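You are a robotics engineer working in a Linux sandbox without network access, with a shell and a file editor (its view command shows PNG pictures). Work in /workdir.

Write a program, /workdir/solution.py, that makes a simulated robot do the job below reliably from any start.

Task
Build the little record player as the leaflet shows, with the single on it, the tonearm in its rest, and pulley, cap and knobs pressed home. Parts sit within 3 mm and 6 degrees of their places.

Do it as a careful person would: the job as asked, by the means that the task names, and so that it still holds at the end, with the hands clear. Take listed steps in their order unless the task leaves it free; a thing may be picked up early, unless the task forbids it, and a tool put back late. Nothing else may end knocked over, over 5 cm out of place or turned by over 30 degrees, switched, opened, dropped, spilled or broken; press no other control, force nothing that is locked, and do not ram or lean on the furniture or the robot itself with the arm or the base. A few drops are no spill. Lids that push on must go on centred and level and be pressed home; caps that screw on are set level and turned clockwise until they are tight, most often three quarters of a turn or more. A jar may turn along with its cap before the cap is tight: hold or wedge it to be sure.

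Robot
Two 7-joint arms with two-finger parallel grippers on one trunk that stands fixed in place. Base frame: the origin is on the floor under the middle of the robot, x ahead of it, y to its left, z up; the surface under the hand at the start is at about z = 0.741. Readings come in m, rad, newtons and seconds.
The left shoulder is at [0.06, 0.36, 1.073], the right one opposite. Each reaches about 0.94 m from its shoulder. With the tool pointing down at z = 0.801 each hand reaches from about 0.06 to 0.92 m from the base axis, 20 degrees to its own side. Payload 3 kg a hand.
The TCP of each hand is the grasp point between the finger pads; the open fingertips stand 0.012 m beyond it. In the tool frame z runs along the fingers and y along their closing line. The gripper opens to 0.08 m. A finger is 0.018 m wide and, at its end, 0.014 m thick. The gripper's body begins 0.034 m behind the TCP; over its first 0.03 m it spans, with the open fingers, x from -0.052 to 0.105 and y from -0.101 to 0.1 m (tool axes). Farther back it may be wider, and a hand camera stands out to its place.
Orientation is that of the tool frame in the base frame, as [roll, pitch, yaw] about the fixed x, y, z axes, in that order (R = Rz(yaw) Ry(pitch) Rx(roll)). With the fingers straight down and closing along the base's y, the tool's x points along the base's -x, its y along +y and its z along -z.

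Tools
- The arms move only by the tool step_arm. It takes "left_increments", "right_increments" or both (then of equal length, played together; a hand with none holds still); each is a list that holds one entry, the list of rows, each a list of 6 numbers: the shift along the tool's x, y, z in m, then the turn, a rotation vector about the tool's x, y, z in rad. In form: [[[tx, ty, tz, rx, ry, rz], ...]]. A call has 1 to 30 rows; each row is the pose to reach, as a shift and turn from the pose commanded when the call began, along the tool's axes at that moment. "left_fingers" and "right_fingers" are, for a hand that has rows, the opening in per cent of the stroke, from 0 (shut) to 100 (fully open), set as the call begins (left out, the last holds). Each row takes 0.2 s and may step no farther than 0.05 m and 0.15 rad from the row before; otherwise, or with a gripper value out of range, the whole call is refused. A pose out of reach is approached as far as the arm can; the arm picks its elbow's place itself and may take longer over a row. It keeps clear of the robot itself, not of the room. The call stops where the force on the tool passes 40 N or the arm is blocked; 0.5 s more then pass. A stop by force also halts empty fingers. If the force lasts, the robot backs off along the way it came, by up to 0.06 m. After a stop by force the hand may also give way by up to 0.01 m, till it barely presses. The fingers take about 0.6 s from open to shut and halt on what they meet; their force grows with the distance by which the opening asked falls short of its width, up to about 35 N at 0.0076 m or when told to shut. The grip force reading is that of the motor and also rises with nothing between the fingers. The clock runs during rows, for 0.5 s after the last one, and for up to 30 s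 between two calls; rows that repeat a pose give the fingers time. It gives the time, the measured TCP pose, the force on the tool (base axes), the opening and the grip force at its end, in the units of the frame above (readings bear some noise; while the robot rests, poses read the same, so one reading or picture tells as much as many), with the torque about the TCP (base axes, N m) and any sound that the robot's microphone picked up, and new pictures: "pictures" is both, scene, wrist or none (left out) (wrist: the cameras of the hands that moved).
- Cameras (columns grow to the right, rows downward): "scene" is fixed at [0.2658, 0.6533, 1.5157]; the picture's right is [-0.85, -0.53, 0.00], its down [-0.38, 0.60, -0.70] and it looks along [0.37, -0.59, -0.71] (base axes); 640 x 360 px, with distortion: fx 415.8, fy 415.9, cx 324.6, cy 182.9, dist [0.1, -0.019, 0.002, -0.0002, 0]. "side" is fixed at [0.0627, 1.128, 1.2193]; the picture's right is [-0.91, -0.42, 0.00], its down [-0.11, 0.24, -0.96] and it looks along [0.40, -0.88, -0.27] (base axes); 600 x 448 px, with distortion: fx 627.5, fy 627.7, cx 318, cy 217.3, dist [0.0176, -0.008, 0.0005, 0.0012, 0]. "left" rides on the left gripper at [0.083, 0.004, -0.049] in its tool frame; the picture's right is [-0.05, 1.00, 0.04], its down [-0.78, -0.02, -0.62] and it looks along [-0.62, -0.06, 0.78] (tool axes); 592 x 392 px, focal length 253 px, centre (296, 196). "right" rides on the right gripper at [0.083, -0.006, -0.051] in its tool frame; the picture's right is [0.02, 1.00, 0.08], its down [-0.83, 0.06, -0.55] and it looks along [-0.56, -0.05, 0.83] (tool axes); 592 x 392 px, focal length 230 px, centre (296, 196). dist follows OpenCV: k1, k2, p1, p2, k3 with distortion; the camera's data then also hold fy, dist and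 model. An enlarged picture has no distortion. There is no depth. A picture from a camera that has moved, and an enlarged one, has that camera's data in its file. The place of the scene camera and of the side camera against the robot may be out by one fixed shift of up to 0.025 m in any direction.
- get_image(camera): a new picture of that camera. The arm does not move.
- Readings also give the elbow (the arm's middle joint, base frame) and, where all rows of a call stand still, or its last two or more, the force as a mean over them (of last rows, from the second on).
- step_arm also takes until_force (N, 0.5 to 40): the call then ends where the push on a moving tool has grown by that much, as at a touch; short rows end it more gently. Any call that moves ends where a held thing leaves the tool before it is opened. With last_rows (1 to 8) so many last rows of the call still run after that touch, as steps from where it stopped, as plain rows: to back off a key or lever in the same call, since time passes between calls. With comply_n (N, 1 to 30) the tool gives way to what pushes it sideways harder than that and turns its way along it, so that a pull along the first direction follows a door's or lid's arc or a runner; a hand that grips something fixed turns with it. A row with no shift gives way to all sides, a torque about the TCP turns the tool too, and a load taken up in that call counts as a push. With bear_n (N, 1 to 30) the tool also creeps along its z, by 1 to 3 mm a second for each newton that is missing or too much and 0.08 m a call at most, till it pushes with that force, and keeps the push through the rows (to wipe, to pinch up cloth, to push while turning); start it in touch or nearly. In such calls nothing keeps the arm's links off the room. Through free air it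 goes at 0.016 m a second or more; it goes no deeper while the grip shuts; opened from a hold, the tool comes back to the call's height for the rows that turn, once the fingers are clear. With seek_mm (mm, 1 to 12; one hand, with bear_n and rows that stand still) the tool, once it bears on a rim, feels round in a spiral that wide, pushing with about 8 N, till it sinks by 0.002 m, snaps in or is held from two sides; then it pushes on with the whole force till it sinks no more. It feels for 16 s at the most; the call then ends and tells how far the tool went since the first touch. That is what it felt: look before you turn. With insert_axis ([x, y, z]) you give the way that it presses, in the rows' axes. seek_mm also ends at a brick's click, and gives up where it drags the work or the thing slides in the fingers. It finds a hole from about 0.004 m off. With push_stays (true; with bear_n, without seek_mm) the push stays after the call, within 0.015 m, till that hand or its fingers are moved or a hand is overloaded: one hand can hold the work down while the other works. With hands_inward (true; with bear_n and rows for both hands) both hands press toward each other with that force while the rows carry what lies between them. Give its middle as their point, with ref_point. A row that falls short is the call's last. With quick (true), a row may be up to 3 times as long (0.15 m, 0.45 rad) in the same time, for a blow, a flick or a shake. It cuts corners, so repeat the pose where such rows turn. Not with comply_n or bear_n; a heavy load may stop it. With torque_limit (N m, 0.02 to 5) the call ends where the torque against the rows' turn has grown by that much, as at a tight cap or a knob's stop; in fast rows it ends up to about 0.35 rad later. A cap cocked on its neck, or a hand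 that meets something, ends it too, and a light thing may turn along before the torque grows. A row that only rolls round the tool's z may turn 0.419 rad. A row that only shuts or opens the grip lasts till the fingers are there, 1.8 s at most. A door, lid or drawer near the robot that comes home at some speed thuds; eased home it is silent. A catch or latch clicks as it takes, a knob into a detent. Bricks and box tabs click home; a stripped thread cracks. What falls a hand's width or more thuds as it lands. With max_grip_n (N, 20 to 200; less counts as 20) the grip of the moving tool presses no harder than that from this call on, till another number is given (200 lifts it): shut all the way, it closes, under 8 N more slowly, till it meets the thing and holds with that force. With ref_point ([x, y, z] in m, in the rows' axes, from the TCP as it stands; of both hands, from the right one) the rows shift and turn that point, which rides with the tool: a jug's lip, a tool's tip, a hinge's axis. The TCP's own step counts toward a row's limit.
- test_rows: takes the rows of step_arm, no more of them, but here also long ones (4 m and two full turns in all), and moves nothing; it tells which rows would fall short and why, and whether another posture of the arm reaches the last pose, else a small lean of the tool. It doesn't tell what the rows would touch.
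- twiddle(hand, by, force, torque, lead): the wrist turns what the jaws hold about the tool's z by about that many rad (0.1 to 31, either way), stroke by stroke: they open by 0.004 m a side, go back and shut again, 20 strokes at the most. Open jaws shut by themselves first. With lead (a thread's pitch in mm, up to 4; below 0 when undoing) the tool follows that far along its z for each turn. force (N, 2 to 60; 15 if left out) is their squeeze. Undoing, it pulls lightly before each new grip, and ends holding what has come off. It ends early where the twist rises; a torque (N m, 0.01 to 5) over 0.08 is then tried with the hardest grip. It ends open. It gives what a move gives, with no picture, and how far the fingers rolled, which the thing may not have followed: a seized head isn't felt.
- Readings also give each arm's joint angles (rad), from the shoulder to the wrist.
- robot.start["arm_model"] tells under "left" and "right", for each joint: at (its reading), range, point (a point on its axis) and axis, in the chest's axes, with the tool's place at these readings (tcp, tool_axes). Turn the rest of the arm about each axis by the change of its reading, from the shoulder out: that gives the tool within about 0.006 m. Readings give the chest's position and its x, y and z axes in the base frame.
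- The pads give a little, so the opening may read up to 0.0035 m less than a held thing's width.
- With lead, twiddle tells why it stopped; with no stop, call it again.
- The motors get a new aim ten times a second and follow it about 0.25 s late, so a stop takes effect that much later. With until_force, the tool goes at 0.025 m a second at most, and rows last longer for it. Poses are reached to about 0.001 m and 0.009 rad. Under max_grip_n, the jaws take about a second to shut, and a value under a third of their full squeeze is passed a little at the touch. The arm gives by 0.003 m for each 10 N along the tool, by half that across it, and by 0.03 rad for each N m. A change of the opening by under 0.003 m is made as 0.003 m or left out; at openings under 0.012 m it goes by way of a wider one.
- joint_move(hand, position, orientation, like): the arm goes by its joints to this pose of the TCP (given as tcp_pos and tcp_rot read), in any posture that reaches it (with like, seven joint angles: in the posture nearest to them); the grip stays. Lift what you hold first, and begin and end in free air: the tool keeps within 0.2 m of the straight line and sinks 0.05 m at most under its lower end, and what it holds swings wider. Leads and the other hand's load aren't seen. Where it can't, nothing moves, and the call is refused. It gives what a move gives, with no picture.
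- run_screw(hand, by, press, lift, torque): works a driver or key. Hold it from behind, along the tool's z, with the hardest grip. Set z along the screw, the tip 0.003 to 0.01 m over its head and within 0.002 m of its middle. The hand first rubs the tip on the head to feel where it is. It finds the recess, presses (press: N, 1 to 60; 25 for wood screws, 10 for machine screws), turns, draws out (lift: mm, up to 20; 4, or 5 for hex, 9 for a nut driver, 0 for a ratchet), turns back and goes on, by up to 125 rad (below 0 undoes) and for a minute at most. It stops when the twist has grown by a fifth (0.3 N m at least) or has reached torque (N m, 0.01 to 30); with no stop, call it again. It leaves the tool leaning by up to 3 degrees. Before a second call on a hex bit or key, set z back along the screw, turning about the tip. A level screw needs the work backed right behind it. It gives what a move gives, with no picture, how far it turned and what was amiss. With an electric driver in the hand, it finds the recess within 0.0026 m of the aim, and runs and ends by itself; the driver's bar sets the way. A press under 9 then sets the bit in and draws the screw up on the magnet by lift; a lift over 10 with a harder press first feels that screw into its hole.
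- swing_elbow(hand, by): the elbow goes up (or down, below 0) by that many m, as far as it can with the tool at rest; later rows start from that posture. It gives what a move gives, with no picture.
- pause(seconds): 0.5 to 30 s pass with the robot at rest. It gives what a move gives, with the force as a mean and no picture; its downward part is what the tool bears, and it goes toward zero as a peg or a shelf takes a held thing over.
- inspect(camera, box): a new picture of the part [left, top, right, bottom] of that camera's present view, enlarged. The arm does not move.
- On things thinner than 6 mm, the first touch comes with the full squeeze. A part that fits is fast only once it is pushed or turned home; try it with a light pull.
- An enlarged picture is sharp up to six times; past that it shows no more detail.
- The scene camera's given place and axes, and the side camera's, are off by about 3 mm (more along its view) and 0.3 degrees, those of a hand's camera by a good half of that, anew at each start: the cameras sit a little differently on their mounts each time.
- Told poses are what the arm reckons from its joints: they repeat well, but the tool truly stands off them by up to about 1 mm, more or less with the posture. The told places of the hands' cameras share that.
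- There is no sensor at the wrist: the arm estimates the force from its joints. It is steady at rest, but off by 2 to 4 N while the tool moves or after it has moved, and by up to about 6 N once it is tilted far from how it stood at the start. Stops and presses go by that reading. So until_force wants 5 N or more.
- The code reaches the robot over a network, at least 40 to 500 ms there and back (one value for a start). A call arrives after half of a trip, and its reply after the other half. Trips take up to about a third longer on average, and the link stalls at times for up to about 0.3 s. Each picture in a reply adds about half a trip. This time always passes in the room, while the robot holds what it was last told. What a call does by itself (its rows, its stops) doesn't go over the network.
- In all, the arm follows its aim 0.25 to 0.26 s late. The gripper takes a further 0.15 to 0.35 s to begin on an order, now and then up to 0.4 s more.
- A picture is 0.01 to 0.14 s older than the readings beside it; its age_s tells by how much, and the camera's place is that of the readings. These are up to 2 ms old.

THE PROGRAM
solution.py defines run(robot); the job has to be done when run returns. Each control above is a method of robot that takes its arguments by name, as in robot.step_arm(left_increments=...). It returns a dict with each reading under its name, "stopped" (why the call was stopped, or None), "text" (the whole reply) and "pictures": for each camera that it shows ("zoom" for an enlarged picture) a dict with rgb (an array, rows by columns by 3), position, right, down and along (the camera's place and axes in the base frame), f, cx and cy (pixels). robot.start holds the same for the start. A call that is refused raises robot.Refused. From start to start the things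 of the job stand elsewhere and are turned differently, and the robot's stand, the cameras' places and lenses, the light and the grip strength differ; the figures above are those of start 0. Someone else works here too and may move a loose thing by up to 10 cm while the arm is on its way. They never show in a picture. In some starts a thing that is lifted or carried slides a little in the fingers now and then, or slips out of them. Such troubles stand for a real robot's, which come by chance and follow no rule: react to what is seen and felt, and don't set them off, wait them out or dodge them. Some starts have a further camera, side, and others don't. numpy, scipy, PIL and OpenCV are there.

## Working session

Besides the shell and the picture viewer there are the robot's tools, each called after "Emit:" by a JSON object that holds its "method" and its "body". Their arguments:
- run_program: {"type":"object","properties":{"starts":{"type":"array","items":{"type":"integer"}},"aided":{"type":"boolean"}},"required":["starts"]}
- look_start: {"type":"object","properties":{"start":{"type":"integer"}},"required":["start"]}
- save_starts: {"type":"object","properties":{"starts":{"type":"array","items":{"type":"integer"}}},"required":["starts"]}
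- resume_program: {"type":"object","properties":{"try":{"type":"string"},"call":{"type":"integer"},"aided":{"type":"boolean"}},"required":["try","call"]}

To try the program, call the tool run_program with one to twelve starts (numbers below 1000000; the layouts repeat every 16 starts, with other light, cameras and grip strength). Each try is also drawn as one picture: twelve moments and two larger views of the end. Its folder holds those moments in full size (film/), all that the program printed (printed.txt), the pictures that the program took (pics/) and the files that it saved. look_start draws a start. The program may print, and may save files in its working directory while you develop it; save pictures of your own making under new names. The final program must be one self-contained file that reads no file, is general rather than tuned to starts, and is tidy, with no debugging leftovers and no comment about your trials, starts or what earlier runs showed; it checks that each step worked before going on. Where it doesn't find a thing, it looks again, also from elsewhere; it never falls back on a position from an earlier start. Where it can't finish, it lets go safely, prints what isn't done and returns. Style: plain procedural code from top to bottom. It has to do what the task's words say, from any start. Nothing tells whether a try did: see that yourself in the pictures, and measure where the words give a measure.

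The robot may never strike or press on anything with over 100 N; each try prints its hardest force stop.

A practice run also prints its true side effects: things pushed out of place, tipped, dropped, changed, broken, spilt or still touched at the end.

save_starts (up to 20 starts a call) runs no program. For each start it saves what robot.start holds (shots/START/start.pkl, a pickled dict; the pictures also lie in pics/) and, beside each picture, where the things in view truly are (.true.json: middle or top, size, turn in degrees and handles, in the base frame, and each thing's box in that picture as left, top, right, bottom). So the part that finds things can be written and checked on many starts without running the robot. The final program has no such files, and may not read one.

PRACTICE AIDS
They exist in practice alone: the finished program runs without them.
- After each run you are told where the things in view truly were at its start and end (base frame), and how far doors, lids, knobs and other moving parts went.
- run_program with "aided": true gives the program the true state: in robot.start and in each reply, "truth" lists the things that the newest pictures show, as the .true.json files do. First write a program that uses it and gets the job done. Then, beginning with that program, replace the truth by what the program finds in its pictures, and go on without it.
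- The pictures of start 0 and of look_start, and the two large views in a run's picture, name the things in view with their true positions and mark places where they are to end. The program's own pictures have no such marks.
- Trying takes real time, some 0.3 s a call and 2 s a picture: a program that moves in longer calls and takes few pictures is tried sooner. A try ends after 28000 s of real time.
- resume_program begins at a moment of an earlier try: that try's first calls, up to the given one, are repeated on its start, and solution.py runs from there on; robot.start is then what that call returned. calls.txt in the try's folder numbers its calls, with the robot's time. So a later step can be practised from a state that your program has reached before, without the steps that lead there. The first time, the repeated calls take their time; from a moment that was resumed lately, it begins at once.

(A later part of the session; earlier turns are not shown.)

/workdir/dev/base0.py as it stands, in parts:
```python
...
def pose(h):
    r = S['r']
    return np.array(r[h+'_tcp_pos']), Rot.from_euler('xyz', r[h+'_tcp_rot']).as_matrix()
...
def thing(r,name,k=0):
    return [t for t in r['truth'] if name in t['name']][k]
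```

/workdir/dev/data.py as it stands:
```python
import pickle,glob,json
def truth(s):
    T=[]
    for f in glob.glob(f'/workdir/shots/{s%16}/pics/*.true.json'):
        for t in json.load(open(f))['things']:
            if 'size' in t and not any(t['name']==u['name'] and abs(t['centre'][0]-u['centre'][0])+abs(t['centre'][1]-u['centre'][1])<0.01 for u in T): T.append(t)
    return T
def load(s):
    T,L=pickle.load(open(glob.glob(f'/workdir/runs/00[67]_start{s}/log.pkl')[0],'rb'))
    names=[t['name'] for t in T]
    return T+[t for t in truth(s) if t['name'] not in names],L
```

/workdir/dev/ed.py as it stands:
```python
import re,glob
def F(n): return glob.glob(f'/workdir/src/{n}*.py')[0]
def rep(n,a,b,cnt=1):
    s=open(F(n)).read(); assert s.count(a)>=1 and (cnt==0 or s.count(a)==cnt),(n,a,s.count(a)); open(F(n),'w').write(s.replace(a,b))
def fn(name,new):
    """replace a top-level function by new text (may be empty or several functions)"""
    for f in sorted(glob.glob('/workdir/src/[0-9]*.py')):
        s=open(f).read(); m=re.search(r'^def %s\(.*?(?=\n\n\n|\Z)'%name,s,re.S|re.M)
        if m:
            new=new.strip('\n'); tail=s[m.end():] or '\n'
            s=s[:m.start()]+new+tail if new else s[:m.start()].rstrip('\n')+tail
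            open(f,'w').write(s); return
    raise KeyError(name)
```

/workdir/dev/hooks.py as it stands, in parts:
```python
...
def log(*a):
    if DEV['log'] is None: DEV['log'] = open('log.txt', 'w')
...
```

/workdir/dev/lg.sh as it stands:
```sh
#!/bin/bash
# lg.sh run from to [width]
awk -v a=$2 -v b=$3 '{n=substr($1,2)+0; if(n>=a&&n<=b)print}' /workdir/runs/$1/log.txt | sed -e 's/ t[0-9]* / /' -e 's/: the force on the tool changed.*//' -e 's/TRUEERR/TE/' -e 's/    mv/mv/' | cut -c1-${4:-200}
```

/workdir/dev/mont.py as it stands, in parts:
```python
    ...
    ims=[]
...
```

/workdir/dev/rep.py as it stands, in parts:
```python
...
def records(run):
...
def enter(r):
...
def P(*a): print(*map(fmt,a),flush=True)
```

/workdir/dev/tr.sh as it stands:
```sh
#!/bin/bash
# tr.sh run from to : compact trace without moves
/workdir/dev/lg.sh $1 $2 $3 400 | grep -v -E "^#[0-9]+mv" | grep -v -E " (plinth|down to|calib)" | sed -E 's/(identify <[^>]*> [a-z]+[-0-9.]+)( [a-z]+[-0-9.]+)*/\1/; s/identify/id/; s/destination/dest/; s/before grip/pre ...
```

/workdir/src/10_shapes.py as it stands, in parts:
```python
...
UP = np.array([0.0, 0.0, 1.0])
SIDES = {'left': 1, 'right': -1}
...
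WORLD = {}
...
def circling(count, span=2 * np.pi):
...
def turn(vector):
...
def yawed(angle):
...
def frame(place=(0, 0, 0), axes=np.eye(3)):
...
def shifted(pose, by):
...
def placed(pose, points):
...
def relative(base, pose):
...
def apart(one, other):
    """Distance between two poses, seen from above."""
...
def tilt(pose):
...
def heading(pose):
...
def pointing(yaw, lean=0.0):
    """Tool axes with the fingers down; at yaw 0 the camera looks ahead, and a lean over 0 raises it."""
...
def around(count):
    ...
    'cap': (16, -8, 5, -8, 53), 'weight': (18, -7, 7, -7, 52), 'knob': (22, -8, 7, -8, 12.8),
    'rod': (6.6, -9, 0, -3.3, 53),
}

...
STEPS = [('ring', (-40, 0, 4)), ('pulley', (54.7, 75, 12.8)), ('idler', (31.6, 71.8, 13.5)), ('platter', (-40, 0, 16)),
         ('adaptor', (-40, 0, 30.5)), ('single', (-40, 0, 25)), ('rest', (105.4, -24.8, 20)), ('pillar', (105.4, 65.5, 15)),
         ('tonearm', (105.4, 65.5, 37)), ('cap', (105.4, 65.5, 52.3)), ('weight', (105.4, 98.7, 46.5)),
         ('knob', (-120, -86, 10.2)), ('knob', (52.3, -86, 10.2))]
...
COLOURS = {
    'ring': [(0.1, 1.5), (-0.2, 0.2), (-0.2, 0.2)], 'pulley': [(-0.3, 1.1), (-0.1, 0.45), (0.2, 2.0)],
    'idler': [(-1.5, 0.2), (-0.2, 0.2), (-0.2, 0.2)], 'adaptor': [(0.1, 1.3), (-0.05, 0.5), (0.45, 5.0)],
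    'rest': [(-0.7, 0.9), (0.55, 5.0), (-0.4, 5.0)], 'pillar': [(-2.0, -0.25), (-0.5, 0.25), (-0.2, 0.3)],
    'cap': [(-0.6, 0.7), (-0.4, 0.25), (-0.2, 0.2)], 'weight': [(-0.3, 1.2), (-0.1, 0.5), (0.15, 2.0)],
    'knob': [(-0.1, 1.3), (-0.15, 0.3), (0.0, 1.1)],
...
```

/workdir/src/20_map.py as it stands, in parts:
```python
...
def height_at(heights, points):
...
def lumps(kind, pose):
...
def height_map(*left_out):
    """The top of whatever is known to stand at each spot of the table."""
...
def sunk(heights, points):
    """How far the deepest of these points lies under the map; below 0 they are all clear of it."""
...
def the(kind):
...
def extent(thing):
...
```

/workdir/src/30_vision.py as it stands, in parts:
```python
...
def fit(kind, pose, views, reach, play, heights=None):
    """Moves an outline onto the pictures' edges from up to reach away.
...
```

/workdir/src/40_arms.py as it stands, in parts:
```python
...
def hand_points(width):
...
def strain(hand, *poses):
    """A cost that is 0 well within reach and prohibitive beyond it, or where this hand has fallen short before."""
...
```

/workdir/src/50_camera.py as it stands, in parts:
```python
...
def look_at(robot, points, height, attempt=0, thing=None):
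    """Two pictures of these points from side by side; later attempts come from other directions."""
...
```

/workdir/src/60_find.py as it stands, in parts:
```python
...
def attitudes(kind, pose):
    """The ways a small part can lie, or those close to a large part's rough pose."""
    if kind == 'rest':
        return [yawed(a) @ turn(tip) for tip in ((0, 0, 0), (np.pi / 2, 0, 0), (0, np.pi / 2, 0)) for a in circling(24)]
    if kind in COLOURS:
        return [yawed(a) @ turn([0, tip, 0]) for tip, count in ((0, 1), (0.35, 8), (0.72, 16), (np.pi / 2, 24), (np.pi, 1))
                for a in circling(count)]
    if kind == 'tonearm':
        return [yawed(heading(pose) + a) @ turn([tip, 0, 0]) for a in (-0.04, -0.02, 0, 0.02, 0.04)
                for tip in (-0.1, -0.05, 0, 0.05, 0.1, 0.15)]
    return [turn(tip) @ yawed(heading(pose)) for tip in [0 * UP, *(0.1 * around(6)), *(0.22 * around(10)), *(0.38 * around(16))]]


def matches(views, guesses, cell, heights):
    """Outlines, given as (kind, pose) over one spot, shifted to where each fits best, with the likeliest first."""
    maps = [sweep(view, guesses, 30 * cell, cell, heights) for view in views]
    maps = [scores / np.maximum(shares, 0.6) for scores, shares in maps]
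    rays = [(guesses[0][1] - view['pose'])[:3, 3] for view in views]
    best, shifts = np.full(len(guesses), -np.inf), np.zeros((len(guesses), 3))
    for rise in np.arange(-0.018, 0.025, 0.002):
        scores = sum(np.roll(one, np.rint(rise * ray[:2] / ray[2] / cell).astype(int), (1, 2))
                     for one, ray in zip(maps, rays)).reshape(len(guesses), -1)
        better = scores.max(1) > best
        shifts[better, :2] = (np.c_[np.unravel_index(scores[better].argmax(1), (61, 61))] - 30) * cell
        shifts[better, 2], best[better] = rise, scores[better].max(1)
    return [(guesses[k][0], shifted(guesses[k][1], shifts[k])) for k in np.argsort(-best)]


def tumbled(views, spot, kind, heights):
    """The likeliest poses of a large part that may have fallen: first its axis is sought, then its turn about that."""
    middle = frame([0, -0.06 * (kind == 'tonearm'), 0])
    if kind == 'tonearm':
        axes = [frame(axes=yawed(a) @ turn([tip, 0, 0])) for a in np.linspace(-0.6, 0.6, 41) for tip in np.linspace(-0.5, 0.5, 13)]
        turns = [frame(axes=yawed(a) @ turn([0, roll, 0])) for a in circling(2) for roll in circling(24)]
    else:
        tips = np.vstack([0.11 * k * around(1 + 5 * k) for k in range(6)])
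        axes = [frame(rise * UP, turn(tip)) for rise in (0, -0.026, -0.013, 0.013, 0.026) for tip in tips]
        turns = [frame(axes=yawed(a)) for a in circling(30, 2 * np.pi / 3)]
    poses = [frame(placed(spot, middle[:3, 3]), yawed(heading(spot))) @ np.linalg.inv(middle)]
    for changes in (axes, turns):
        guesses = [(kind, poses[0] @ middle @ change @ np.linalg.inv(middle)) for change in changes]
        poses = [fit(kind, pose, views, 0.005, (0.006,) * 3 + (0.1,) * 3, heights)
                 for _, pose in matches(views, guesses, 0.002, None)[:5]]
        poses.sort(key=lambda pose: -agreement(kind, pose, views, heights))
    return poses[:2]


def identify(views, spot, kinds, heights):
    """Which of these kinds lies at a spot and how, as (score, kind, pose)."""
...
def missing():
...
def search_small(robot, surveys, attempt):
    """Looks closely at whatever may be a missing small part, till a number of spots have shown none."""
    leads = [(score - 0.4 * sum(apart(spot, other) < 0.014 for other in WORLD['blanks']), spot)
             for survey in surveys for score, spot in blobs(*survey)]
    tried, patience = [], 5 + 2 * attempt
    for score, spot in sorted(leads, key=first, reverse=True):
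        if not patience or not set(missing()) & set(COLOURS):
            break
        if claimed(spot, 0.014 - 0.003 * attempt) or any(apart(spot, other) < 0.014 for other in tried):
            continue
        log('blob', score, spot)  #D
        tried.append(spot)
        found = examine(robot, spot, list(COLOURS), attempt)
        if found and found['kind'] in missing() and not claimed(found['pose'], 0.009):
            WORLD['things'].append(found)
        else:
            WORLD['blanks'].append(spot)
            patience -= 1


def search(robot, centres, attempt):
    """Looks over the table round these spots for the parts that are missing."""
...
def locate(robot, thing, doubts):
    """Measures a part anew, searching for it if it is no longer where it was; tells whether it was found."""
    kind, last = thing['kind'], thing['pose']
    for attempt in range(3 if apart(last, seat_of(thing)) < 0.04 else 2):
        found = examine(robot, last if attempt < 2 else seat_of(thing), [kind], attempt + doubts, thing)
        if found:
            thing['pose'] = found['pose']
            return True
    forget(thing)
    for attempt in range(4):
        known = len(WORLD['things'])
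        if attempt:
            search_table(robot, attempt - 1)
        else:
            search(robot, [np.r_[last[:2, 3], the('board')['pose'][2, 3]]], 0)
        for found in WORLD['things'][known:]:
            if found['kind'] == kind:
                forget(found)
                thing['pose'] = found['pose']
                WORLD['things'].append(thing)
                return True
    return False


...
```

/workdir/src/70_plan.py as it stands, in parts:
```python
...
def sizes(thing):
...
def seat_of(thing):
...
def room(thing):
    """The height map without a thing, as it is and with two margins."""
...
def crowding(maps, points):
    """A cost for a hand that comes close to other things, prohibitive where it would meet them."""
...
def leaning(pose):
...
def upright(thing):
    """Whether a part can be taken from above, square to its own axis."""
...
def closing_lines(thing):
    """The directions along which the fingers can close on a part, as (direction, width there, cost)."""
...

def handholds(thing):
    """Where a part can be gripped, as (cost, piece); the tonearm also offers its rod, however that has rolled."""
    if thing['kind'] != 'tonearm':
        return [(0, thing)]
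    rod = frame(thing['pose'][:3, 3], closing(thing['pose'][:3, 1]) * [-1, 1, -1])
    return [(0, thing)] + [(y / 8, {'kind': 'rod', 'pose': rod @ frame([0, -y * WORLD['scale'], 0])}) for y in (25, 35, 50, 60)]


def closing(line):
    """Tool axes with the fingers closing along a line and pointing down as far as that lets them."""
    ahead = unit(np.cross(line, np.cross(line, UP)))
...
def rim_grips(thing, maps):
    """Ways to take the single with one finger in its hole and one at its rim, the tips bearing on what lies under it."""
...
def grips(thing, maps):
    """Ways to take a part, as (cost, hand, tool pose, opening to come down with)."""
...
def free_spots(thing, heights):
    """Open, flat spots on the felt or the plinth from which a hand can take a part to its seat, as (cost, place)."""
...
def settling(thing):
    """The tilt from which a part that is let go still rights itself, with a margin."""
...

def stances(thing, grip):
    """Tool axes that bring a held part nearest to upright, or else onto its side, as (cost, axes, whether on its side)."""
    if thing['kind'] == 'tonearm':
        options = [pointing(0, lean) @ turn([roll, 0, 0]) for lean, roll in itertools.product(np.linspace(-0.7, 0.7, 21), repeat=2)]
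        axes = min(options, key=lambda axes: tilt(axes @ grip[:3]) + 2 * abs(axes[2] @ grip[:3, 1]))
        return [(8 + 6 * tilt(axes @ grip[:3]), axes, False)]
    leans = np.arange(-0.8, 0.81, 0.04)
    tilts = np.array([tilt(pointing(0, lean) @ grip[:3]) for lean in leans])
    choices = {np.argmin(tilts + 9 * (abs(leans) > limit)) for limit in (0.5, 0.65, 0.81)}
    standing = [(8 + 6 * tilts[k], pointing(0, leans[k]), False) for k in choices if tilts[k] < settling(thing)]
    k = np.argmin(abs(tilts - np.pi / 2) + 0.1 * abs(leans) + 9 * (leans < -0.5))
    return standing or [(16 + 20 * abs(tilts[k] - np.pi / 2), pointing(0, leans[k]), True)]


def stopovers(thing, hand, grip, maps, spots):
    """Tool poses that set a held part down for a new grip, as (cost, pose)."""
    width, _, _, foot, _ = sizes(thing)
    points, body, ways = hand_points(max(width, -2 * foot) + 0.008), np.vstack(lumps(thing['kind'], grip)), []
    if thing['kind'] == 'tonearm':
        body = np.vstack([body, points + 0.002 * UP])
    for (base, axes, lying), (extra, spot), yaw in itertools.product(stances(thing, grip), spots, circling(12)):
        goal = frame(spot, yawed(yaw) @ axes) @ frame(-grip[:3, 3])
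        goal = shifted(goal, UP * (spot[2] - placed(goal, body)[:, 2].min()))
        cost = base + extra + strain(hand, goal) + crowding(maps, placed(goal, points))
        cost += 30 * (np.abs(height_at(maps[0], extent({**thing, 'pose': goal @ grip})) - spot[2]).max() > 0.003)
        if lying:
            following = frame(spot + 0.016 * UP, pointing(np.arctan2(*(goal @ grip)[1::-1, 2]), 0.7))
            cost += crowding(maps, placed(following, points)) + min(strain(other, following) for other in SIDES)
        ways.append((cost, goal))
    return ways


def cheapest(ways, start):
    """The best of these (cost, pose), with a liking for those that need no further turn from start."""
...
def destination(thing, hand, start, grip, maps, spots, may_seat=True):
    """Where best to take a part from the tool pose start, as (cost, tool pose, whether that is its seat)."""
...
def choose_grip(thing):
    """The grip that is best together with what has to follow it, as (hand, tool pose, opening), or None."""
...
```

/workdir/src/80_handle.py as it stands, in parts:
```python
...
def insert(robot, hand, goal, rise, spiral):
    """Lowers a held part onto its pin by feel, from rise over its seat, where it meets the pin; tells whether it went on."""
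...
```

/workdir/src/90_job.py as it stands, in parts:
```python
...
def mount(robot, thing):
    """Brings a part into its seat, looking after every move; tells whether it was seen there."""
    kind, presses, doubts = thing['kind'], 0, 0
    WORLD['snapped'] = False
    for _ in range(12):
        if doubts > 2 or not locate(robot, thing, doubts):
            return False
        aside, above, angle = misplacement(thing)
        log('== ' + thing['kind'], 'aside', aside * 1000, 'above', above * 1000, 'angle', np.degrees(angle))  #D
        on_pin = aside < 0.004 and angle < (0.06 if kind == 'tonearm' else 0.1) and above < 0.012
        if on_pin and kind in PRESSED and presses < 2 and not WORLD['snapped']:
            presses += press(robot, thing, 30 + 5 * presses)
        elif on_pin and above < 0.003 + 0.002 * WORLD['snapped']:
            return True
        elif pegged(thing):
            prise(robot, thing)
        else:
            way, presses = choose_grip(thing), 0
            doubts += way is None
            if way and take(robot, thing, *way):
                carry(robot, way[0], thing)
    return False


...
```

View /workdir/view/m.jpg

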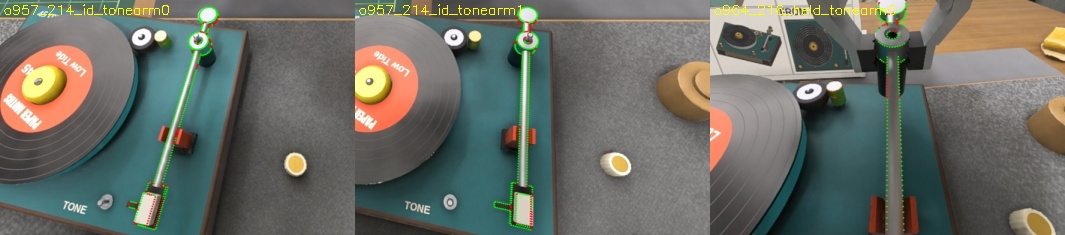

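```bash
cd /workdir && cat > dev/ts.sh <<'EOF'
#!/bin/bash
# ts.sh run from to : very compact trace
/workdir/dev/tr.sh $1 $2 $3 100 | grep -v -E " (pre|held|==|LOST|blob|dest|untangled|UNTANGLE|touch)" | sed -E -e 's/ TE / /' -e 's/([0-9])\.[0-9]( |\]|>)/\1\2/g' -e 's/tilt /T/' -e 's/(leads [a-z]+ .{30}).*/\1/' | tr '\n' '|'; echo
EOF
chmod +x dev/ts.sh; for a in "32 827 846" "42 734 767" "37 547 590" "41 646 690" "47 290 375"; do set -- $a; echo "--$1"; dev/ts.sh 025_start$1 $2 $3; done
```

```text
--32
#827 DROPPED tonearm <589 -90 858 y145 t170>|#834 id <588 -97 799 y-134 t2> tone0.76 [0 0 -1] T2|#838 id <588 -97 799 y-134 t2> tone0.71 [0 0 -0] T2|#838 grip tonearm 70|#842 id <588 -97 799 y-134 t2> tone0.71 [0 0 -0] T2|#842 grip tonearm 70|#846 id <588 -96 799 y-134 t2> tone0.74 [0 0 -0] T2|#846 grip tonearm 70|#846 FAILED tonearm <588 -96 799 y-134 t2>|
--42
#734 DROPPED tonearm <456 -194 854 y114 t170>|#744 id <414 -255 787 y179 t91> tone0.19 [2 -57 56] T1|#748 id <501 -239 829 y-158 t3> tone0.07 [61 -38 71] T1|#748 SEARCH 1 0 ['tonearm']|#752 leads tonearm [0.51]|#759 id <403 -204 756 y161 t1> tone0.74 [0 1 0] T1|#759 grip tonearm 70|#763 id <403 -203 756 y160 t1> tone0.77 [0 1 0] T1|#763 grip tonearm 70|#767 id <402 -203 756 y160 t1> tone0.76 [0 1 0] T1|#767 grip tonearm 70|#767 FAILED tonearm <402 -203 756 y160 t1>|
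--37
#547 DROPPED tonearm <636 -307 873 y167 t170>|#555 id <502 -248 834 y78 t65> tone0.36 [-44 10 6] T90|#559 id <649 -288 806 y-111 t82> tone0.35 [3 -2 -1] T90|#563 id <523 -228 905 y63 t88> tone0.33 [-34 20 63] T90|#567 id <682 -243 807 y-86 t12> tone0.19 [32 12 1] T90|#567 SEARCH 1 0 ['tonearm']|#572 leads tonearm [0.44]|#576 id <714 -521 773 y-179 t67> tone0.32 [112 -205 -51] T90|#576 leads tonearm [0.44 0.43 0.38]|#580 id <705 -507 733 y174 t88> tone0.35 [111 -189 -68] T90|#584 id <705 -508 735 y174 t87> tone0.30 [111 -189 -68] T90|#588 id <475 -306 812 y77 t1> tone0.13 [-68 -49 7] T90|
--41
#646 DROPPED tonearm <612 -41 867 y151 t167>|#653 id <596 -9 806 y-109 t127> tone0.19 [0 0 -6] T52|#657 id <481 28 790 y72 t79> tone0.20 [-17 4 -0] T52|#657 SEARCH 1 0 ['tonearm']|#661 leads tonearm [0.42]|#665 id <464 -111 768 y2 t3> tone0.11 [-75 -171 -35] T52|#665 leads tonearm [0.42 0.42 0.41]|#669 id <465 -111 769 y2 t5> tone0.11 [-75 -170 -36] T52|#674 id <551 200 807 y-5 t88> tone0.27 [3 143 -9] T52|#678 id <412 191 811 y8 t93> tone0.21 [-131 133 -2] T52|#678 SEARCH 6 0 ['tonearm']|
--47
#290 id <738 236 787 y138 t24> plat0.80 [0 0 0] T25|#290 grip platter 5.35 left <739 241 798 y-75 t155> 0.0452|#309 id <745 102 806 y139 t0> plat0.88 [0 -0 0] T0|#313 id <566 205 752 y-180 t0> adap0.83 [0 0 0] T0|#313 grip adaptor 4 left <566 205 759 y-15 t179> 0.0512|#319 id <575 194 776 y59 t90> adap-0.27 [-15 -95 24] T0|#323 id <580 224 748 y119 t88> adap-0.28 [-10 -65 -3] T0|#323 SEARCH 1 0 ['adaptor']|#331 id <591 290 751 y-0 t0> adap0.84 [0 0 -0] T0|#331 grip adaptor 4.32 left <591 290 758 y-0 t179> 0.0512|#343 DROPPED adaptor <745 103 864 y3 t179>|#350 id <723 111 836 y-132 t40> adap-0.12 [0 -43 39] T0|#355 id <738 124 833 y-0 t1> adap0.03 [15 -30 36] T0|#359 id <744 102 806 y1 t1>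 adap-0.00 [21 -52 9] T0|#359 SEARCH 1 0 ['adaptor']|#367 id <723 155 797 y-0 t0> adap0.86 [0 -0 0] T0|#367 grip adaptor 70|#371 id <723 154 796 y-0 t0> adap0.82 [0 -0 -0] T0|#371 grip adaptor 70|#375 id <723 155 796 y-0 t0> adap0.82 [0 0 -0] T0|#375 grip adaptor 70|#375 FAILED adaptor <723 155 796 y-0 t0>|
```

```bash
cd /workdir && python dev/mont.py view/m.jpg 3 0.66 1 runs/025_start37/o555*0.jpg runs/025_start37/o559*0.jpg runs/025_start39/o609*0.jpg runs/025_start41/o653*0.jpg runs/025_start41/o657*0.jpg runs/025_start47/o367*0.jpg; for a in "32 200 374" "34 690 756" "35 330 440" "40 330 400" "38 600 700"; do set -- $a; echo "--$1"; dev/ts.sh 025_start$1 $2 $3 | sed 's/^.*DROPPED/DROPPED/' | cut -c1-900; done
```

```text
--32
DROPPED pulley <644 -171 868 y120 t179>|#244 id <662 -186 808 y-159 t43> pull-0.00 [57 30 48] T0|#248 id <644 -190 805 y-42 t35> pull-0.00 [39 26 45] T0|#248 SEARCH 1 0 ['pulley']|#256 id <588 -222 757 y0 t0> cap0.75 [-0 0 -0] T0|#260 id <751 -8 751 y0 t87> knob0.36 [330 268 2] T0|#264 id <741 -22 764 y179 t87> idle0.16 [275 -290 9] T0|#269 id <641 -302 787 y180 t177> idle0.30 [175 -571 32] T0|#273 id <724 30 805 y-76 t93> pull0.17 [119 247 45] T0|#277 id <737 -24 807 y-24 t34> pill0.18 [296 188 42] T0|#277 SEARCH 6 0 ['pulley']|#307 id <588 -223 757 y-135 t0> cap0.80 [-0 -0 -0] T0|#311 id <613 -281 790 y-35 t89> pull0.16 [8 -64 30] T0|#315 id <780 -622 753 y74 t90> knob0.25 [327 -250 -4] T0|#320 id <680 526 749 y-1 t79> pill0.36 [239 740 -15] T0|#324 id <669 517 771 y-90 t89> pill0.24 [229 731 6] T0|#329 id <466 23 761 y0 t1> pull0.24 [-138 240 1] T0|#329 SEARCH 6 1 ['pulley']|#362 id <
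--34
DROPPED weight <771 -89 866 y162 t179>|#729 id <770 -88 823 y-92 t15> weig0.19 [-106 31 77] T180|#734 id <771 -88 829 y43 t25> weig0.16 [-105 31 83] T180|#738 id <769 -90 823 y44 t22> weig0.26 [-106 29 77] T180|#738 SEARCH 1 0 ['weight']|#748 id <875 -120 745 y0 t0> weig0.79 [-0 0 -0] T180|#748 grip weight 70|#752 id <875 -119 745 y0 t0> weig0.85 [-0 0 -0] T180|#752 grip weight 70|#756 id <875 -119 745 y0 t0> weig0.83 [-0 0 -0] T180|#756 grip weight 70|#756 FAILED weight <875 -119 745 y0 t0>|
--35
DROPPED adaptor <608 116 858 y-14 t179>|#404 id <628 108 813 y-75 t93> adap-0.44 [100 -88 53] T180|#408 id <620 114 837 y91 t90> adap-0.41 [92 -83 77] T180|#408 SEARCH 1 0 ['adaptor']|#418 id <528 196 759 y-0 t179> adap0.52 [0 -0 -0] T180|#423 id <529 196 760 y-0 t179> adap0.55 [1 -0 0] T180|#423 grip adaptor 30 left <529 196 767 y-75 t161> 0.0505|
--40
DROPPED adaptor <535 66 859 y2 t179>|#375 id <556 75 816 y119 t93> adap-0.40 [94 -24 51] T180|#379 id <548 82 839 y108 t87> adap-0.52 [86 -17 74] T180|#379 SEARCH 1 0 ['adaptor']|#389 id <462 99 764 y-0 t179> adap0.83 [0 -0 -0] T180|#389 grip adaptor 27 right <462 99 773 y15 t147> 0.049|
--38
DROPPED knob <638 -246 817 y12 t180>|#694 id <658 -265 751 y-17 t89> knob0.04 [-2 32 -4] T0|#698 id <623 -249 768 y-119 t90> knob0.02 [-37 48 12] T0|#698 SEARCH 1 0 ['knob']|
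```

View /workdir/view/m.jpg

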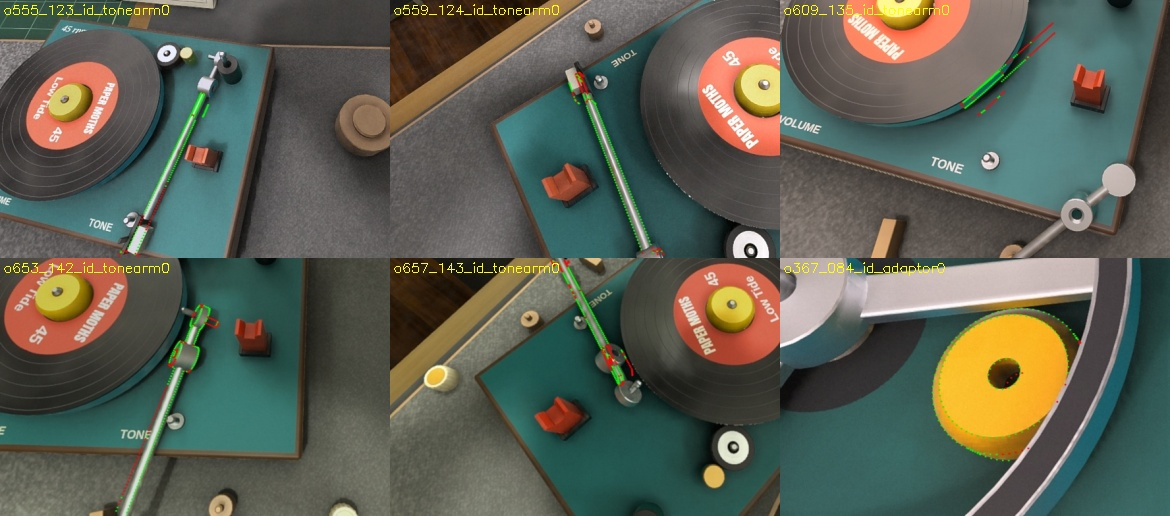

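```bash
cd /workdir && dev/ts.sh 025_start38 698 720 | cut -c1-400; echo; dev/ts.sh 025_start36 690 940 | sed -e 's/#[0-9]* id <[^>]*> [a-z]*-*0\.[0-2][^|]*|//g' | cut -c1-2300; echo; dev/tr.sh 025_start40 389 440 80 | grep -E "dest|grip|==" | head -8
```

```text
#698 id <623 -249 768 y-119 t90> knob0.02 [-37 48 12] T0|#698 SEARCH 1 0 ['knob']|#706 id <660 -297 755 y0 t0> knob0.72 [-0 0 -0] T0|#706 grip knob 6 right <660 -297 761 y105 t179> 0.0359|#712 id <660 -297 755 y-0 t0> knob0.71 [-0 0 -0] T0|#712 grip knob 9 right <660 -297 761 y105 t179> 0.0359|#718 id <660 -297 755 y-0 t0> knob0.71 [-0 0 -0] T0|#718 grip knob 12 right <660 -297 761 y105 t179> 0.03

#696 MET at 6.88 rise 8.27|#698 SEEK [-4.15 -1.58 -0.42]|#706 id <727 -101 849 y0 t0> cap0.80 [-0 -0 0] T0|#706 grip cap 4.08 right <727 -101 855 y45 t179> 0.0292|#723 id <727 -102 850 y-0 t0> cap0.80 [-0 -1 1] T0|#733 id <727 -101 848 y0 t0> cap0.83 [-0 -0 0] T0|#737 id <629 -174 762 y179 t0> weig0.89 [-0 -0 0] T0|#737 grip weight 3.72 right <629 -174 769 y90 t179> 0.0311|#749 DROPPED weight <734 -118 889 y161 t179>|#756 id <727 -102 833 y90 t1> weig0.44 [7 25 28] T0|#760 id <727 -102 833 y90 t4> weig0.51 [7 24 28] T0|#760 grip weight 4.13 right <728 -102 839 y-0 t175> 0.0311|#768 MISS right goal <763 -102 871 y-2 t175> at <766 -104 880 y-2 t175> spare 0.0427 [0.23, 0.915, 0|#776 REFIND <673 -10 798 y-94 t0>|#801 SEARCH 1 0 ['weight']|#810 id <721 -136 805 y0 t1> weig0.80 [-0 -0 0] T0|#810 grip weight 11 right <722 -136 813 y75 t164> 0.0311|#829 id <763 -120 824 y-90 t4> weig0.91 [-0 -0 1] T4|#829 grip weight 4.48 right <764 -121 831 y135 t175> 0.0311|#856 SEARCH 1 0 ['weight']|#866 id <854 -117 740 y-0 t1> knob0.33 [359 42 -22] T0|#870 id <748 -100 818 y-148 t84> ring0.30 [73 -128 16] T0|#879 id <796 -88 754 y158 t89>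 weig0.79 [-0 -0 0] T90|#879 grip weight 70|#883 id <796 -88 754 y158 t89> weig0.76 [-0 -0 0] T90|#883 grip weight 70|#887 id <796 -88 754 y158 t88> weig0.82 [-0 -0 0] T90|#887 grip weight 70|#887 FAILED weight <796 -88 754 y158 t88>|#891 id <495 -159 763 y0 t0> knob0.71 [0 0 0] T0|#891 grip knob 2.55 left <495 -159 769 y-15 t179> 0.0349|#904 DROPPED knob <600 108 855 y-18 t179>|#920 SEARCH 1 0 ['knob']|#928 id <560 49 766 y66 t89> knob0.65 [0 0 0] T90|#928 grip knob 70|#932 id <560 49 766 y66 t90> knob0.66 [0 0 0] T90|#932 grip knob 70|#937 id <560 49 766 y66 t90> knob0.68 [-0 0 0] T90|#937 grip knob 70|#937 FAILED knob <560 49 766 y66 t90>|

#389 == adaptor aside 158 above -65.3 angle 180
#389 grip adaptor 27.3 right <462 99.2 773 y15 t147> 0.049
#397 dest 22.5 <519 288 776 y180 t134> False
#400 dest 21.2 <517 289 776 y180 t134> False
#413 == adaptor aside 277 above -64.9 angle 180
#413 grip adaptor 31.6 left <544 287 772 y-120 t166> 0.049
#420 dest 28.1 <495 283 779 y-120 t134> False
#422 dest 27.3 <495 283 780 y-120 t134> False
```

```bash
cd /workdir && cat > dev/t_nogrip.py <<'EOF'
from rep import *
import off
for n in ('log','dev_draw','dev_error'): setattr(off,n,globals()[n])
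CASES=(('025_start34',748),('025_start36',879),('025_start36',928),('025_start47',367),('025_start32',838),('025_start42',759),('025_start40',389),('025_start40',413))
for run,call in CASES:
    r=[r for r in records(run) if r['call']==call and r['tag']=='id'][0]; views=enter(r); kind,pose=r['items'][0]
    WORLD['things']=[t for t in WORLD['things'] if not (t['kind']==kind and (kind!='knob' or apart(t['pose'],pose)<0.02))]
    th={'kind':kind,'pose':pose,'seat':dict(STEPS)[kind],'tried':[]}; WORLD['things'].append(th); t=time.time()
    maps=room(th); w=sorted([(c+e,h,g,wd) for e,p in handholds(th) for c,h,g,wd in grips(p,maps)],key=first)
    P(run,kind,'in plinth',relative(the('plinth')['pose'],pose)[:3,3]/WORLD['scale'],len(w),*w[0],'strain',strain(w[0][1],w[0][2]),'sunk',1000*sunk(maps[0],placed(w[0][2],hand_points(w[0][3]))))
    way=choose_grip(th)
    if way:
        g=relative(way[1],pose); d=destination(th,way[0],way[1],g,maps,free_spots(th,maps[0])); P('   ->',*way,*d,'part',d[1]@g,time.time()-t)
EOF
cd dev; python t_nogrip.py; cd ..; python dev/mont.py view/m.jpg 3 0.55 1 runs/025_start34/o748*0.jpg runs/025_start36/o879*0.jpg runs/025_start36/o928*0.jpg
```

```text
Traceback (most recent call last):
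  File "/workdir/dev/t_nogrip.py", line 10, in <module>
    P(run,kind,'in plinth',relative(the('plinth')['pose'],pose)[:3,3]/WORLD['scale'],len(w),*w[0],'strain',strain(w[0][1],w[0][2]),'sunk',1000*sunk(maps[0],placed(w[0][2],hand_points(w[0][3]))))
                                                                                             ~^^^
IndexError: list index out of range
```

View /workdir/view/m.jpg

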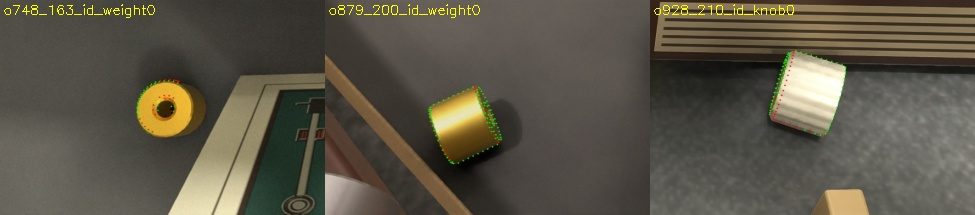

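```bash
cd /workdir && cat > /tmp/e7.py <<'EOF'
import sys; sys.path.insert(0,'/workdir/dev')
from ed import *
rep('70', """    if kind == 'tonearm':
        return [(x, width, 0)]
    if kind == 'rod':
""", """    if kind == 'tonearm':
        return [(x, width, 0)]
    if kind in ('rod', 'hub'):
""")
rep('10', "    'rod': (6.6, -9, 0, -3.3, 53),\n", "    'rod': (6.6, -9, 0, -3.3, 53), 'hub': (17.5, -7, 7, -7, 53),\n")
fn('handholds', '''
def handholds(thing):
    """Where a part can be gripped, as (cost, piece); the tonearm also offers its rod, or its hub alone if it has rolled over."""
    if thing['kind'] != 'tonearm':
        return [(0, thing)]
    level = frame(thing['pose'][:3, 3], closing(thing['pose'][:3, 1]) * [-1, 1, -1])
    rods = [(y / 8 + 15 * (not upright(thing)), {'kind': 'rod', 'pose': level @ frame([0, -y * WORLD['scale'], 0])})
            for y in (25, 35, 50, 60, 80, 95, 110)]
    return rods + [(0, thing if upright(thing) else {'kind': 'hub', 'pose': level})]
''')
fn('grips', '''
def grips(thing, maps, offsets=(0,)):
    """Ways to take a part, with the pads beside its middle by these offsets, as (cost, hand, tool pose, opening)."""
    if thing['kind'] == 'single':
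        return rim_grips(thing, maps)
    pose, (_, low, high, _, _) = thing['pose'], sizes(thing)
    band = placed(pose, np.outer(np.arange(low, high, 0.0005), UP))
    if upright(thing):
        slides = np.unique(np.maximum(high + np.array([-0.002, 0.001, 0.004, 0.006]), low + 0.0135))
    else:
        slides = np.unique(np.maximum(low + np.array([0.008, 0.012, 0.015, 0.018]), 0))
    ways = []
    for (line, width, base), side in itertools.product(closing_lines(thing), (1, -1)):
        level = closing(side * line)
        square = np.arctan2(*(-pose[:3, 2] @ level)[::2])
        leans = square + np.array([-0.3, -0.15, 0, 0.15, 0.3, 0.6]) if upright(thing) else np.arange(-0.56, 0.85, 0.08)
        for gap, offset in itertools.product((0.014, 0.007), offsets):
            points = hand_points(width + gap)
            for lean, slide in itertools.product(leans, slides if abs(line @ pose[:3, 2]) < 0.5 and pose[2, 2] > -0.5 else [0]):
                goal = frame(placed(pose, slide * UP) + offset * level[:, 0], level @ turn([0, lean, 0]))
                goal = shifted(goal, UP * np.clip(sunk(maps[0], placed(goal, points)) + 0.0013, 0, 0.014))
                x, _, z = 1000 * placed(np.linalg.inv(goal), band).T
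                contact = 0.5 * np.sum((abs(x) < 7.5) & (z > -6.5) & (z < 11) & (abs(x) + z < 17))
                if contact >= 2.5:
                    cost = base + crowding(maps, placed(goal, points)) + 20 / contact + 2 * leaning(goal) + 0.01 / gap
                    cost += 400 * abs(offset)
                    ways += [(cost + strain(hand, goal, shifted(goal, 0.04 * UP)), hand, goal, width + gap) for hand in SIDES]
    return ways
''')
fn('stances', '''
def stances(thing, grip):
    """Tool axes that bring a held part nearest to upright, or else onto its side, as (cost, axes, whether on its side)."""
    if thing['kind'] == 'tonearm':
        options = [pointing(0, lean) @ turn([roll, 0, 0]) for lean, roll in itertools.product(np.linspace(-0.8, 0.8, 21), repeat=2)]
        axes = min(options, key=lambda axes: tilt(axes @ grip[:3]) + 2 * abs(axes[2] @ grip[:3, 1]))
        return [(8 + 6 * tilt(axes @ grip[:3]), axes, False)]
    leans = np.arange(-0.6, 1.1, 0.04)
    tilts = np.array([tilt(pointing(0, lean) @ grip[:3]) for lean in leans])
    choices = {np.argmin(tilts + 9 * (abs(leans) > limit)) for limit in (0.5, 0.65, 0.81)}
    standing = [(8 + 6 * tilts[k], pointing(0, leans[k]), False) for k in choices if tilts[k] < settling(thing)]
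    choices = {np.argmin(abs(tilts - 1.5) + 9 * (abs(leans) > limit)) for limit in (0.5, 0.81, 0.93, 1.1)}
    return standing or [(16 + 40 * abs(tilts[k] - 1.5), pointing(0, leans[k]), True) for k in choices]
''')
fn('stopovers', '''
def stopovers(thing, hand, grip, maps, spots):
    """Tool poses that set a held part down for a new grip, or bring it as low as the hand can, as (cost, pose)."""
    width, _, _, foot, _ = sizes(thing)
    points, body, ways = hand_points(max(width, -2 * foot) + 0.008), np.vstack(lumps(thing['kind'], grip)), []
    for base, axes, lying in stances(thing, grip):
        height = -(body @ axes[2]).min()
        fall = max(0.001 - (points @ axes[2]).min() - height, 0)
        base += fall * (50 if thing['kind'] == 'tonearm' else 400 if lying else 3000)
        for (extra, spot), yaw in itertools.product(spots, circling(12)):
            goal = frame(spot - yawed(yaw) @ axes @ grip[:3, 3] * [1, 1, 0] + (height + fall) * UP, yawed(yaw) @ axes)
            cost = base + extra + strain(hand, goal) + crowding(maps, placed(goal, points))
            cost += 30 * (np.ptp(height_at(maps[0], extent({**thing, 'pose': goal @ grip}))) > 0.003)
            if lying:
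                following = frame(spot + 0.016 * UP, pointing(np.arctan2(*(goal @ grip)[1::-1, 2]), 0.7))
                cost += crowding(maps, placed(following, points)) + min(strain(other, following) for other in SIDES)
            ways.append((cost, goal))
    return ways
''')
fn('choose_grip', '''
def choose_grip(thing, offsets=(0,)):
    """The grip that is best together with what has to follow it, as (hand, tool pose, opening), or None."""
    maps, ways = room(thing), []
    spots = free_spots(thing, maps[0])
    for extra, piece in handholds(thing):
        for cost, hand, goal, width in grips(piece, maps, offsets):
            cost += extra + 0.1 * abs(heading(goal))
            cost += sum(3 * (goal[:3, 1] @ other[:3, 1]) ** 4 for other in thing['tried'] if apart(goal, other) < 0.01)
            askew = leaning(relative(goal, thing['pose']))
            least = cost + 8 * (askew > 0.5) + 8 * (askew > 0.8 + settling(thing))
            ways.append((least + 30 * max(askew - 2.4, 0) * (thing['kind'] in COLOURS), cost, hand, goal, width))
    best, chosen = 90, None
    for least, cost, hand, goal, width in sorted((way for way in ways if way[1] < 50), key=first)[:250]:
        if least > best - 0.5:
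            break
        onward = destination(thing, hand, goal, relative(goal, thing['pose']), maps, spots)[0]
        if cost + onward < best and onward < 60:
            best, chosen = cost + onward, (hand, goal, width)
    log('grip', thing['kind'], best, *(chosen or ()))  #D
    return chosen
''')
rep('90', "way, presses = choose_grip(thing), 0", "way, presses = choose_grip(thing) or choose_grip(thing, (-0.012, -0.006, 0.006, 0.012)), 0")
EOF
python /tmp/e7.py; cd dev; sed -i -e 's/for c,h,g,wd in grips(p,maps)\],key=first)/for c,h,g,wd in grips(p,maps,(0,-0.012,-0.006,0.006,0.012))],key=first)/' -e 's/^    P(run,kind,.in plinth/    if w: P(run,kind,'"'"'in plinth/' -e 's/way=choose_grip(th)/way=choose_grip(th) or choose_grip(th,(-0.012,-0.006,0.006,0.012))/' t_nogrip.py; python t_nogrip.py
```

```text
025_start36 weight in plinth [74.3 134 -46.3] 88 115.1 right <802.4 -90.7 764.2 y-21.8 t161.7> 0.0241 strain 103.2 sunk -1.3
025_start36 knob in plinth [-55 -123 -34.1] 188 12.49 right <549.2 54.1 769.3 y156.4 t134.2> 0.0292 strain 0 sunk -1.3
   -> right <549.2 54.1 769.3 y156.4 t134.2> 0.0292 21.78 <595.5 -198.8 777.8 y30.0 t152.5> False part <594.8 -199.1 765.5 y-60.0 t90.0> 2.267
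025_start32 tonearm in plinth [56.3 -37.4 7.19] 316 22 left <510.1 -20.5 801.5 y-43.4 t157.0> 0.0202 strain 0 sunk -1.3
   -> right <514.4 -24.6 801.6 y-43.4 t157.0> 0.0202 4.368 <582.4 -143.4 833.7 y0.5 t156.8> True part <685.9 -142.5 827.8 y-89.5 t0.0> 2.835
025_start40 adaptor in plinth [-99.8 -158 -39.3] 2864 3.072 left <462.3 99.2 771.7 y-0.0 t179.9> 0.049 strain 0 sunk -1.3
   -> right <462.3 99.2 773.1 y15.0 t147.9> 0.049 25.76 <520.2 289.1 778.8 y180.0 t127.3> False part <528.7 289.0 778.0 y178.6 t95.4> 6.681
025_start40 adaptor in plinth [-314 -113 -38.9] 5020 3.067 left <544.6 287.1 771.6 y-180.0 t180.0> 0.049 strain 0 sunk -1.3
   -> left <544.6 287.1 773.7 y-135.0 t147.9> 0.049 24.73 <464.3 266.4 778.8 y-120.0 t127.3> False part <468.7 274.0 778.0 y55.1 t95.0> 29.24
```

```bash
cd /workdir && sed -n '989p' runs/025_start39/log.txt | cut -c100-420; cat > /tmp/e8.py <<'EOF'
import sys; sys.path.insert(0,'/workdir/dev')
from ed import *
rep('10', "'hub': (17.5, -7, 7, -7, 53),", "'hub': (17.5, -7, 7, -7, 53), 'stud': (5, 6.5, 14, -3.2, 53),")
fn('handholds', '''
def handholds(thing):
    """Where a part can be gripped, as (cost, piece); the tonearm also offers its rod and the weight's stud."""
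    if thing['kind'] != 'tonearm':
        return [(0, thing)]
    level = frame(thing['pose'][:3, 3], closing(thing['pose'][:3, 1]) * [-1, 1, -1])
    rods = [(y / 8 + 15 * (not upright(thing)), {'kind': 'rod', 'pose': level @ frame([0, -y * WORLD['scale'], 0])})
            for y in (25, 35, 50, 60, 80, 95, 110)]
    if not upright(thing):
        return rods + [(0, {'kind': 'hub', 'pose': level})]
    return rods + [(0, thing), (14, {'kind': 'stud', 'pose': thing['pose'] @ frame([0, 33 * WORLD['scale'], 0])})]
''')
rep('60', "    for rise in np.arange(-0.018, 0.025, 0.002):\n", "    for rise in np.arange(-0.018, 0.025, 0.002) * max(1000 * cell, 1):\n")
rep('60', """        poses = [fit(kind, pose, views, 0.005, (0.006,) * 3 + (0.1,) * 3, heights)
                 for _, pose in matches(views, guesses, 0.002, None)[:5]]
""", """        poses = [fit(kind, pose, views, 0.005, (0.006,) * 3 + (0.1,) * 3, heights)
                 for _, pose in matches(views, guesses, cell, None)[:8]]
""")
rep('60', "    for changes in (axes, turns):\n", "    for changes, cell in ((axes, 0.0025), (turns, 0.0018)):\n")
fn('examine', '''
def examine(robot, spot, kinds, attempt=0, thing=None, margin=0.0):
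    """The thing of one of these kinds that lies at a spot, or None; if faint or partly out of view, it gets a second look."""
    small, before = kinds[0] in COLOURS, None
    for look in (attempt, attempt + 1):
        points = spot[:3, 3] + 0.028 * around(12) if small else extent({'kind': kinds[0], 'pose': spot})
        points = np.vstack([points + shift for shift in margin * around(4)])
        views = look_at(robot, points, margin + (0.17 if small else 0.21), look, thing)
        score, kind, pose = identify(views, spot, kinds, height_map(thing, the('board')))
        at_seat = thing and apart(pose, seat_of(thing)) < 0.009 and (pose - seat_of(thing))[2, 3] > -0.004
        if score < (0.65 if small and not at_seat and claimed(pose, 0.009, thing) else 0.35):
            break
        found = {'kind': kind, 'pose': pose}
        framed = np.abs(extent(found) - np.clip(extent(found), points.min(0), points.max(0)))[:, :2].max() < 0.012
        confirmed = before == kind and np.linalg.norm((pose - spot)[:3, 2:] * [0.01, 1]) < 0.003
        if confirmed or (score > 0.53 and (framed or before)):
            return found
        before, spot, margin = kind, pose, 0.0
    return None
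''')
fn('claimed', '''
def claimed(pose, reach, own=None):
    """Whether a spot is within reach of a pin, a stand or a small part that is known already."""
    solids = [lump[:, :2] for thing in WORLD['things'] if thing is not own
              for lump in lumps(thing['kind'], thing['pose']) if len(lump) > 4]
    return any(np.ptp(solid, axis=0).max() < 0.045 and np.linalg.norm(solid.mean(0) - pose[:2, 3]) < reach for solid in solids)
''')
rep('60', """        found = examine(robot, spot, list(COLOURS), attempt)
        if found and found['kind'] in missing() and not claimed(found['pose'], 0.009):
""", """        beside = [thing['kind'] for thing in WORLD['things'] if apart(thing['pose'], spot) < 0.04]
        found = examine(robot, spot, [kind for kind in COLOURS if kind in missing() or kind not in beside], attempt)
        if found and found['kind'] in missing() and not claimed(found['pose'], 0.009):
""")
rep('60', """    for attempt in range(3 if apart(last, seat_of(thing)) < 0.04 else 2):
        found = examine(robot, last if attempt < 2 else seat_of(thing), [kind], attempt + doubts, thing)
""", """    looks = [(last, 0.0)] * 2 + [(seat_of(thing), 0.0)] * int(apart(last, seat_of(thing)) < 0.04)
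    for attempt, (spot, margin) in enumerate(looks + [(last, 0.07)] * 2 * (kind not in COLOURS)):
        found = examine(robot, spot, [kind], attempt + doubts, thing, margin)
""")
EOF
python /tmp/e8.py; cd dev; sed -i "s/^CASES=.*/CASES=(('025_start42',759),)/" t_nogrip.py; python t_nogrip.py; cat > t_wide.py <<'EOF'
"""re-run identify for a kind on logged pictures, from the pose that was expected then"""
from rep import *
import off,re,time
for n in ('log','dev_draw','dev_error'): setattr(off,n,globals()[n])
for a in sys.argv[1:]:
    run,calls=a.split(':'); R=records(run)
    for call in map(int,calls.split(',')):
        r=[r for r in R if r['call']==call and r['tag']=='id'][0]; views=enter(r); kind,pose=r['items'][0]
        l=[l for l in open(f'/workdir/runs/{run}/log.txt') if l.startswith(f'#{call} ') and ' identify ' in l][0]
        m=re.search(r'TRUEERR \[(.*?)\] tilt (\d+)',l); c=np.array([5,-56.2,3])*WORLD['scale']*(kind=='tonearm'); true=placed(pose,c)-np.array(m[1].split(),float)/1000
        th=[t for t in WORLD['things'] if t['kind']==kind]; heights=height_map(*th,the('board')); t=time.time()
        sc,k,p=identify(views,th[0]['pose'],[kind],heights)
        P(run,call,'spot off',((placed(th[0]['pose'],c)-true)*1000).round(),'->',round(sc,2),p,((placed(p,c)-true)*1000).round(),'T',m[2],round(time.time()-t))
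EOF
python t_wide.py 025_start37:555,559 025_start41:653,657 025_start39:609,793,883,910,936 023_start17:128,132
```

```text
stops so far: 1, the hardest at 48 N stopped in row 14 (left hand): the force on the tool passed its limit at 48 N (the readings are from after the stop); the commanded pose is now the measured one q 0.6 0.9 -0.6 1.5 -0.0 1.4 0.6
025_start42 tonearm in plinth [74 -128 -38.7] 176 19.96 left <392.6 -233.4 775.4 y165.0 t162.7> 0.0187 strain 0 sunk -12.09
   -> left <392.6 -233.4 775.4 y-15.0 t171.2> 0.0187 13.53 <578.0 65.6 777.5 y30.0 t170.8> False part <564.8 93.6 758.0 y-154.5 t0.6> 3.799
025_start37 555 spot off [10 -40 46] -> 0.55 <645.7 -288.1 803.1 y-111.5 t91.6> [-0 -0 -1] T 90 8
025_start37 559 spot off [10 -40 46] -> 0.41 <671.9 -296.8 811.4 y-110.4 t82.9> [25 -11 1] T 90 8
025_start41 653 spot off [40 -38 -1] -> 0.38 <487.8 27.5 799.3 y70.8 t89.4> [-9 6 -11] T 52 8
025_start41 657 spot off [40 -38 -1] -> 0.43 <596.8 -9.1 805.9 y-108.5 t52.8> [-0 0 7] T 52 9
025_start39 609 spot off [68 5 58] -> 0.2 <688.3 11.7 752.2 y-105.6 t63.8> [166 -7 10] T 152 8
025_start39 793 spot off [55 -22 60] -> 0.05 <631.3 353.9 864.0 y-13.4 t2.5> [33 -16 110] T 90 8
025_start39 883 spot off [-3 2 3] -> 0.48 <573.3 317.4 751.9 y-33.8 t143.1> [-0 -0 -1] T 140 9
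025_start39 910 spot off [-5 4 1] -> 0.28 <655.1 321.9 749.8 y132.2 t1.3> [-5 6 -1] T 90 9
025_start39 936 spot off [-6 35 10] -> 0.43 <580.2 281.5 753.4 y103.1 t177.9> [1 -0 1] T 177 9
023_start17 128 spot off [-4 20 27] -> 0.65 <570.8 395.0 760.8 y-93.6 t1.3> [0 0 0] T 1 8
023_start17 132 spot off [-4 20 27] -> 0.3 <398.7 396.3 796.6 y91.4 t76.8> [-65 9 11] T 1 9
```

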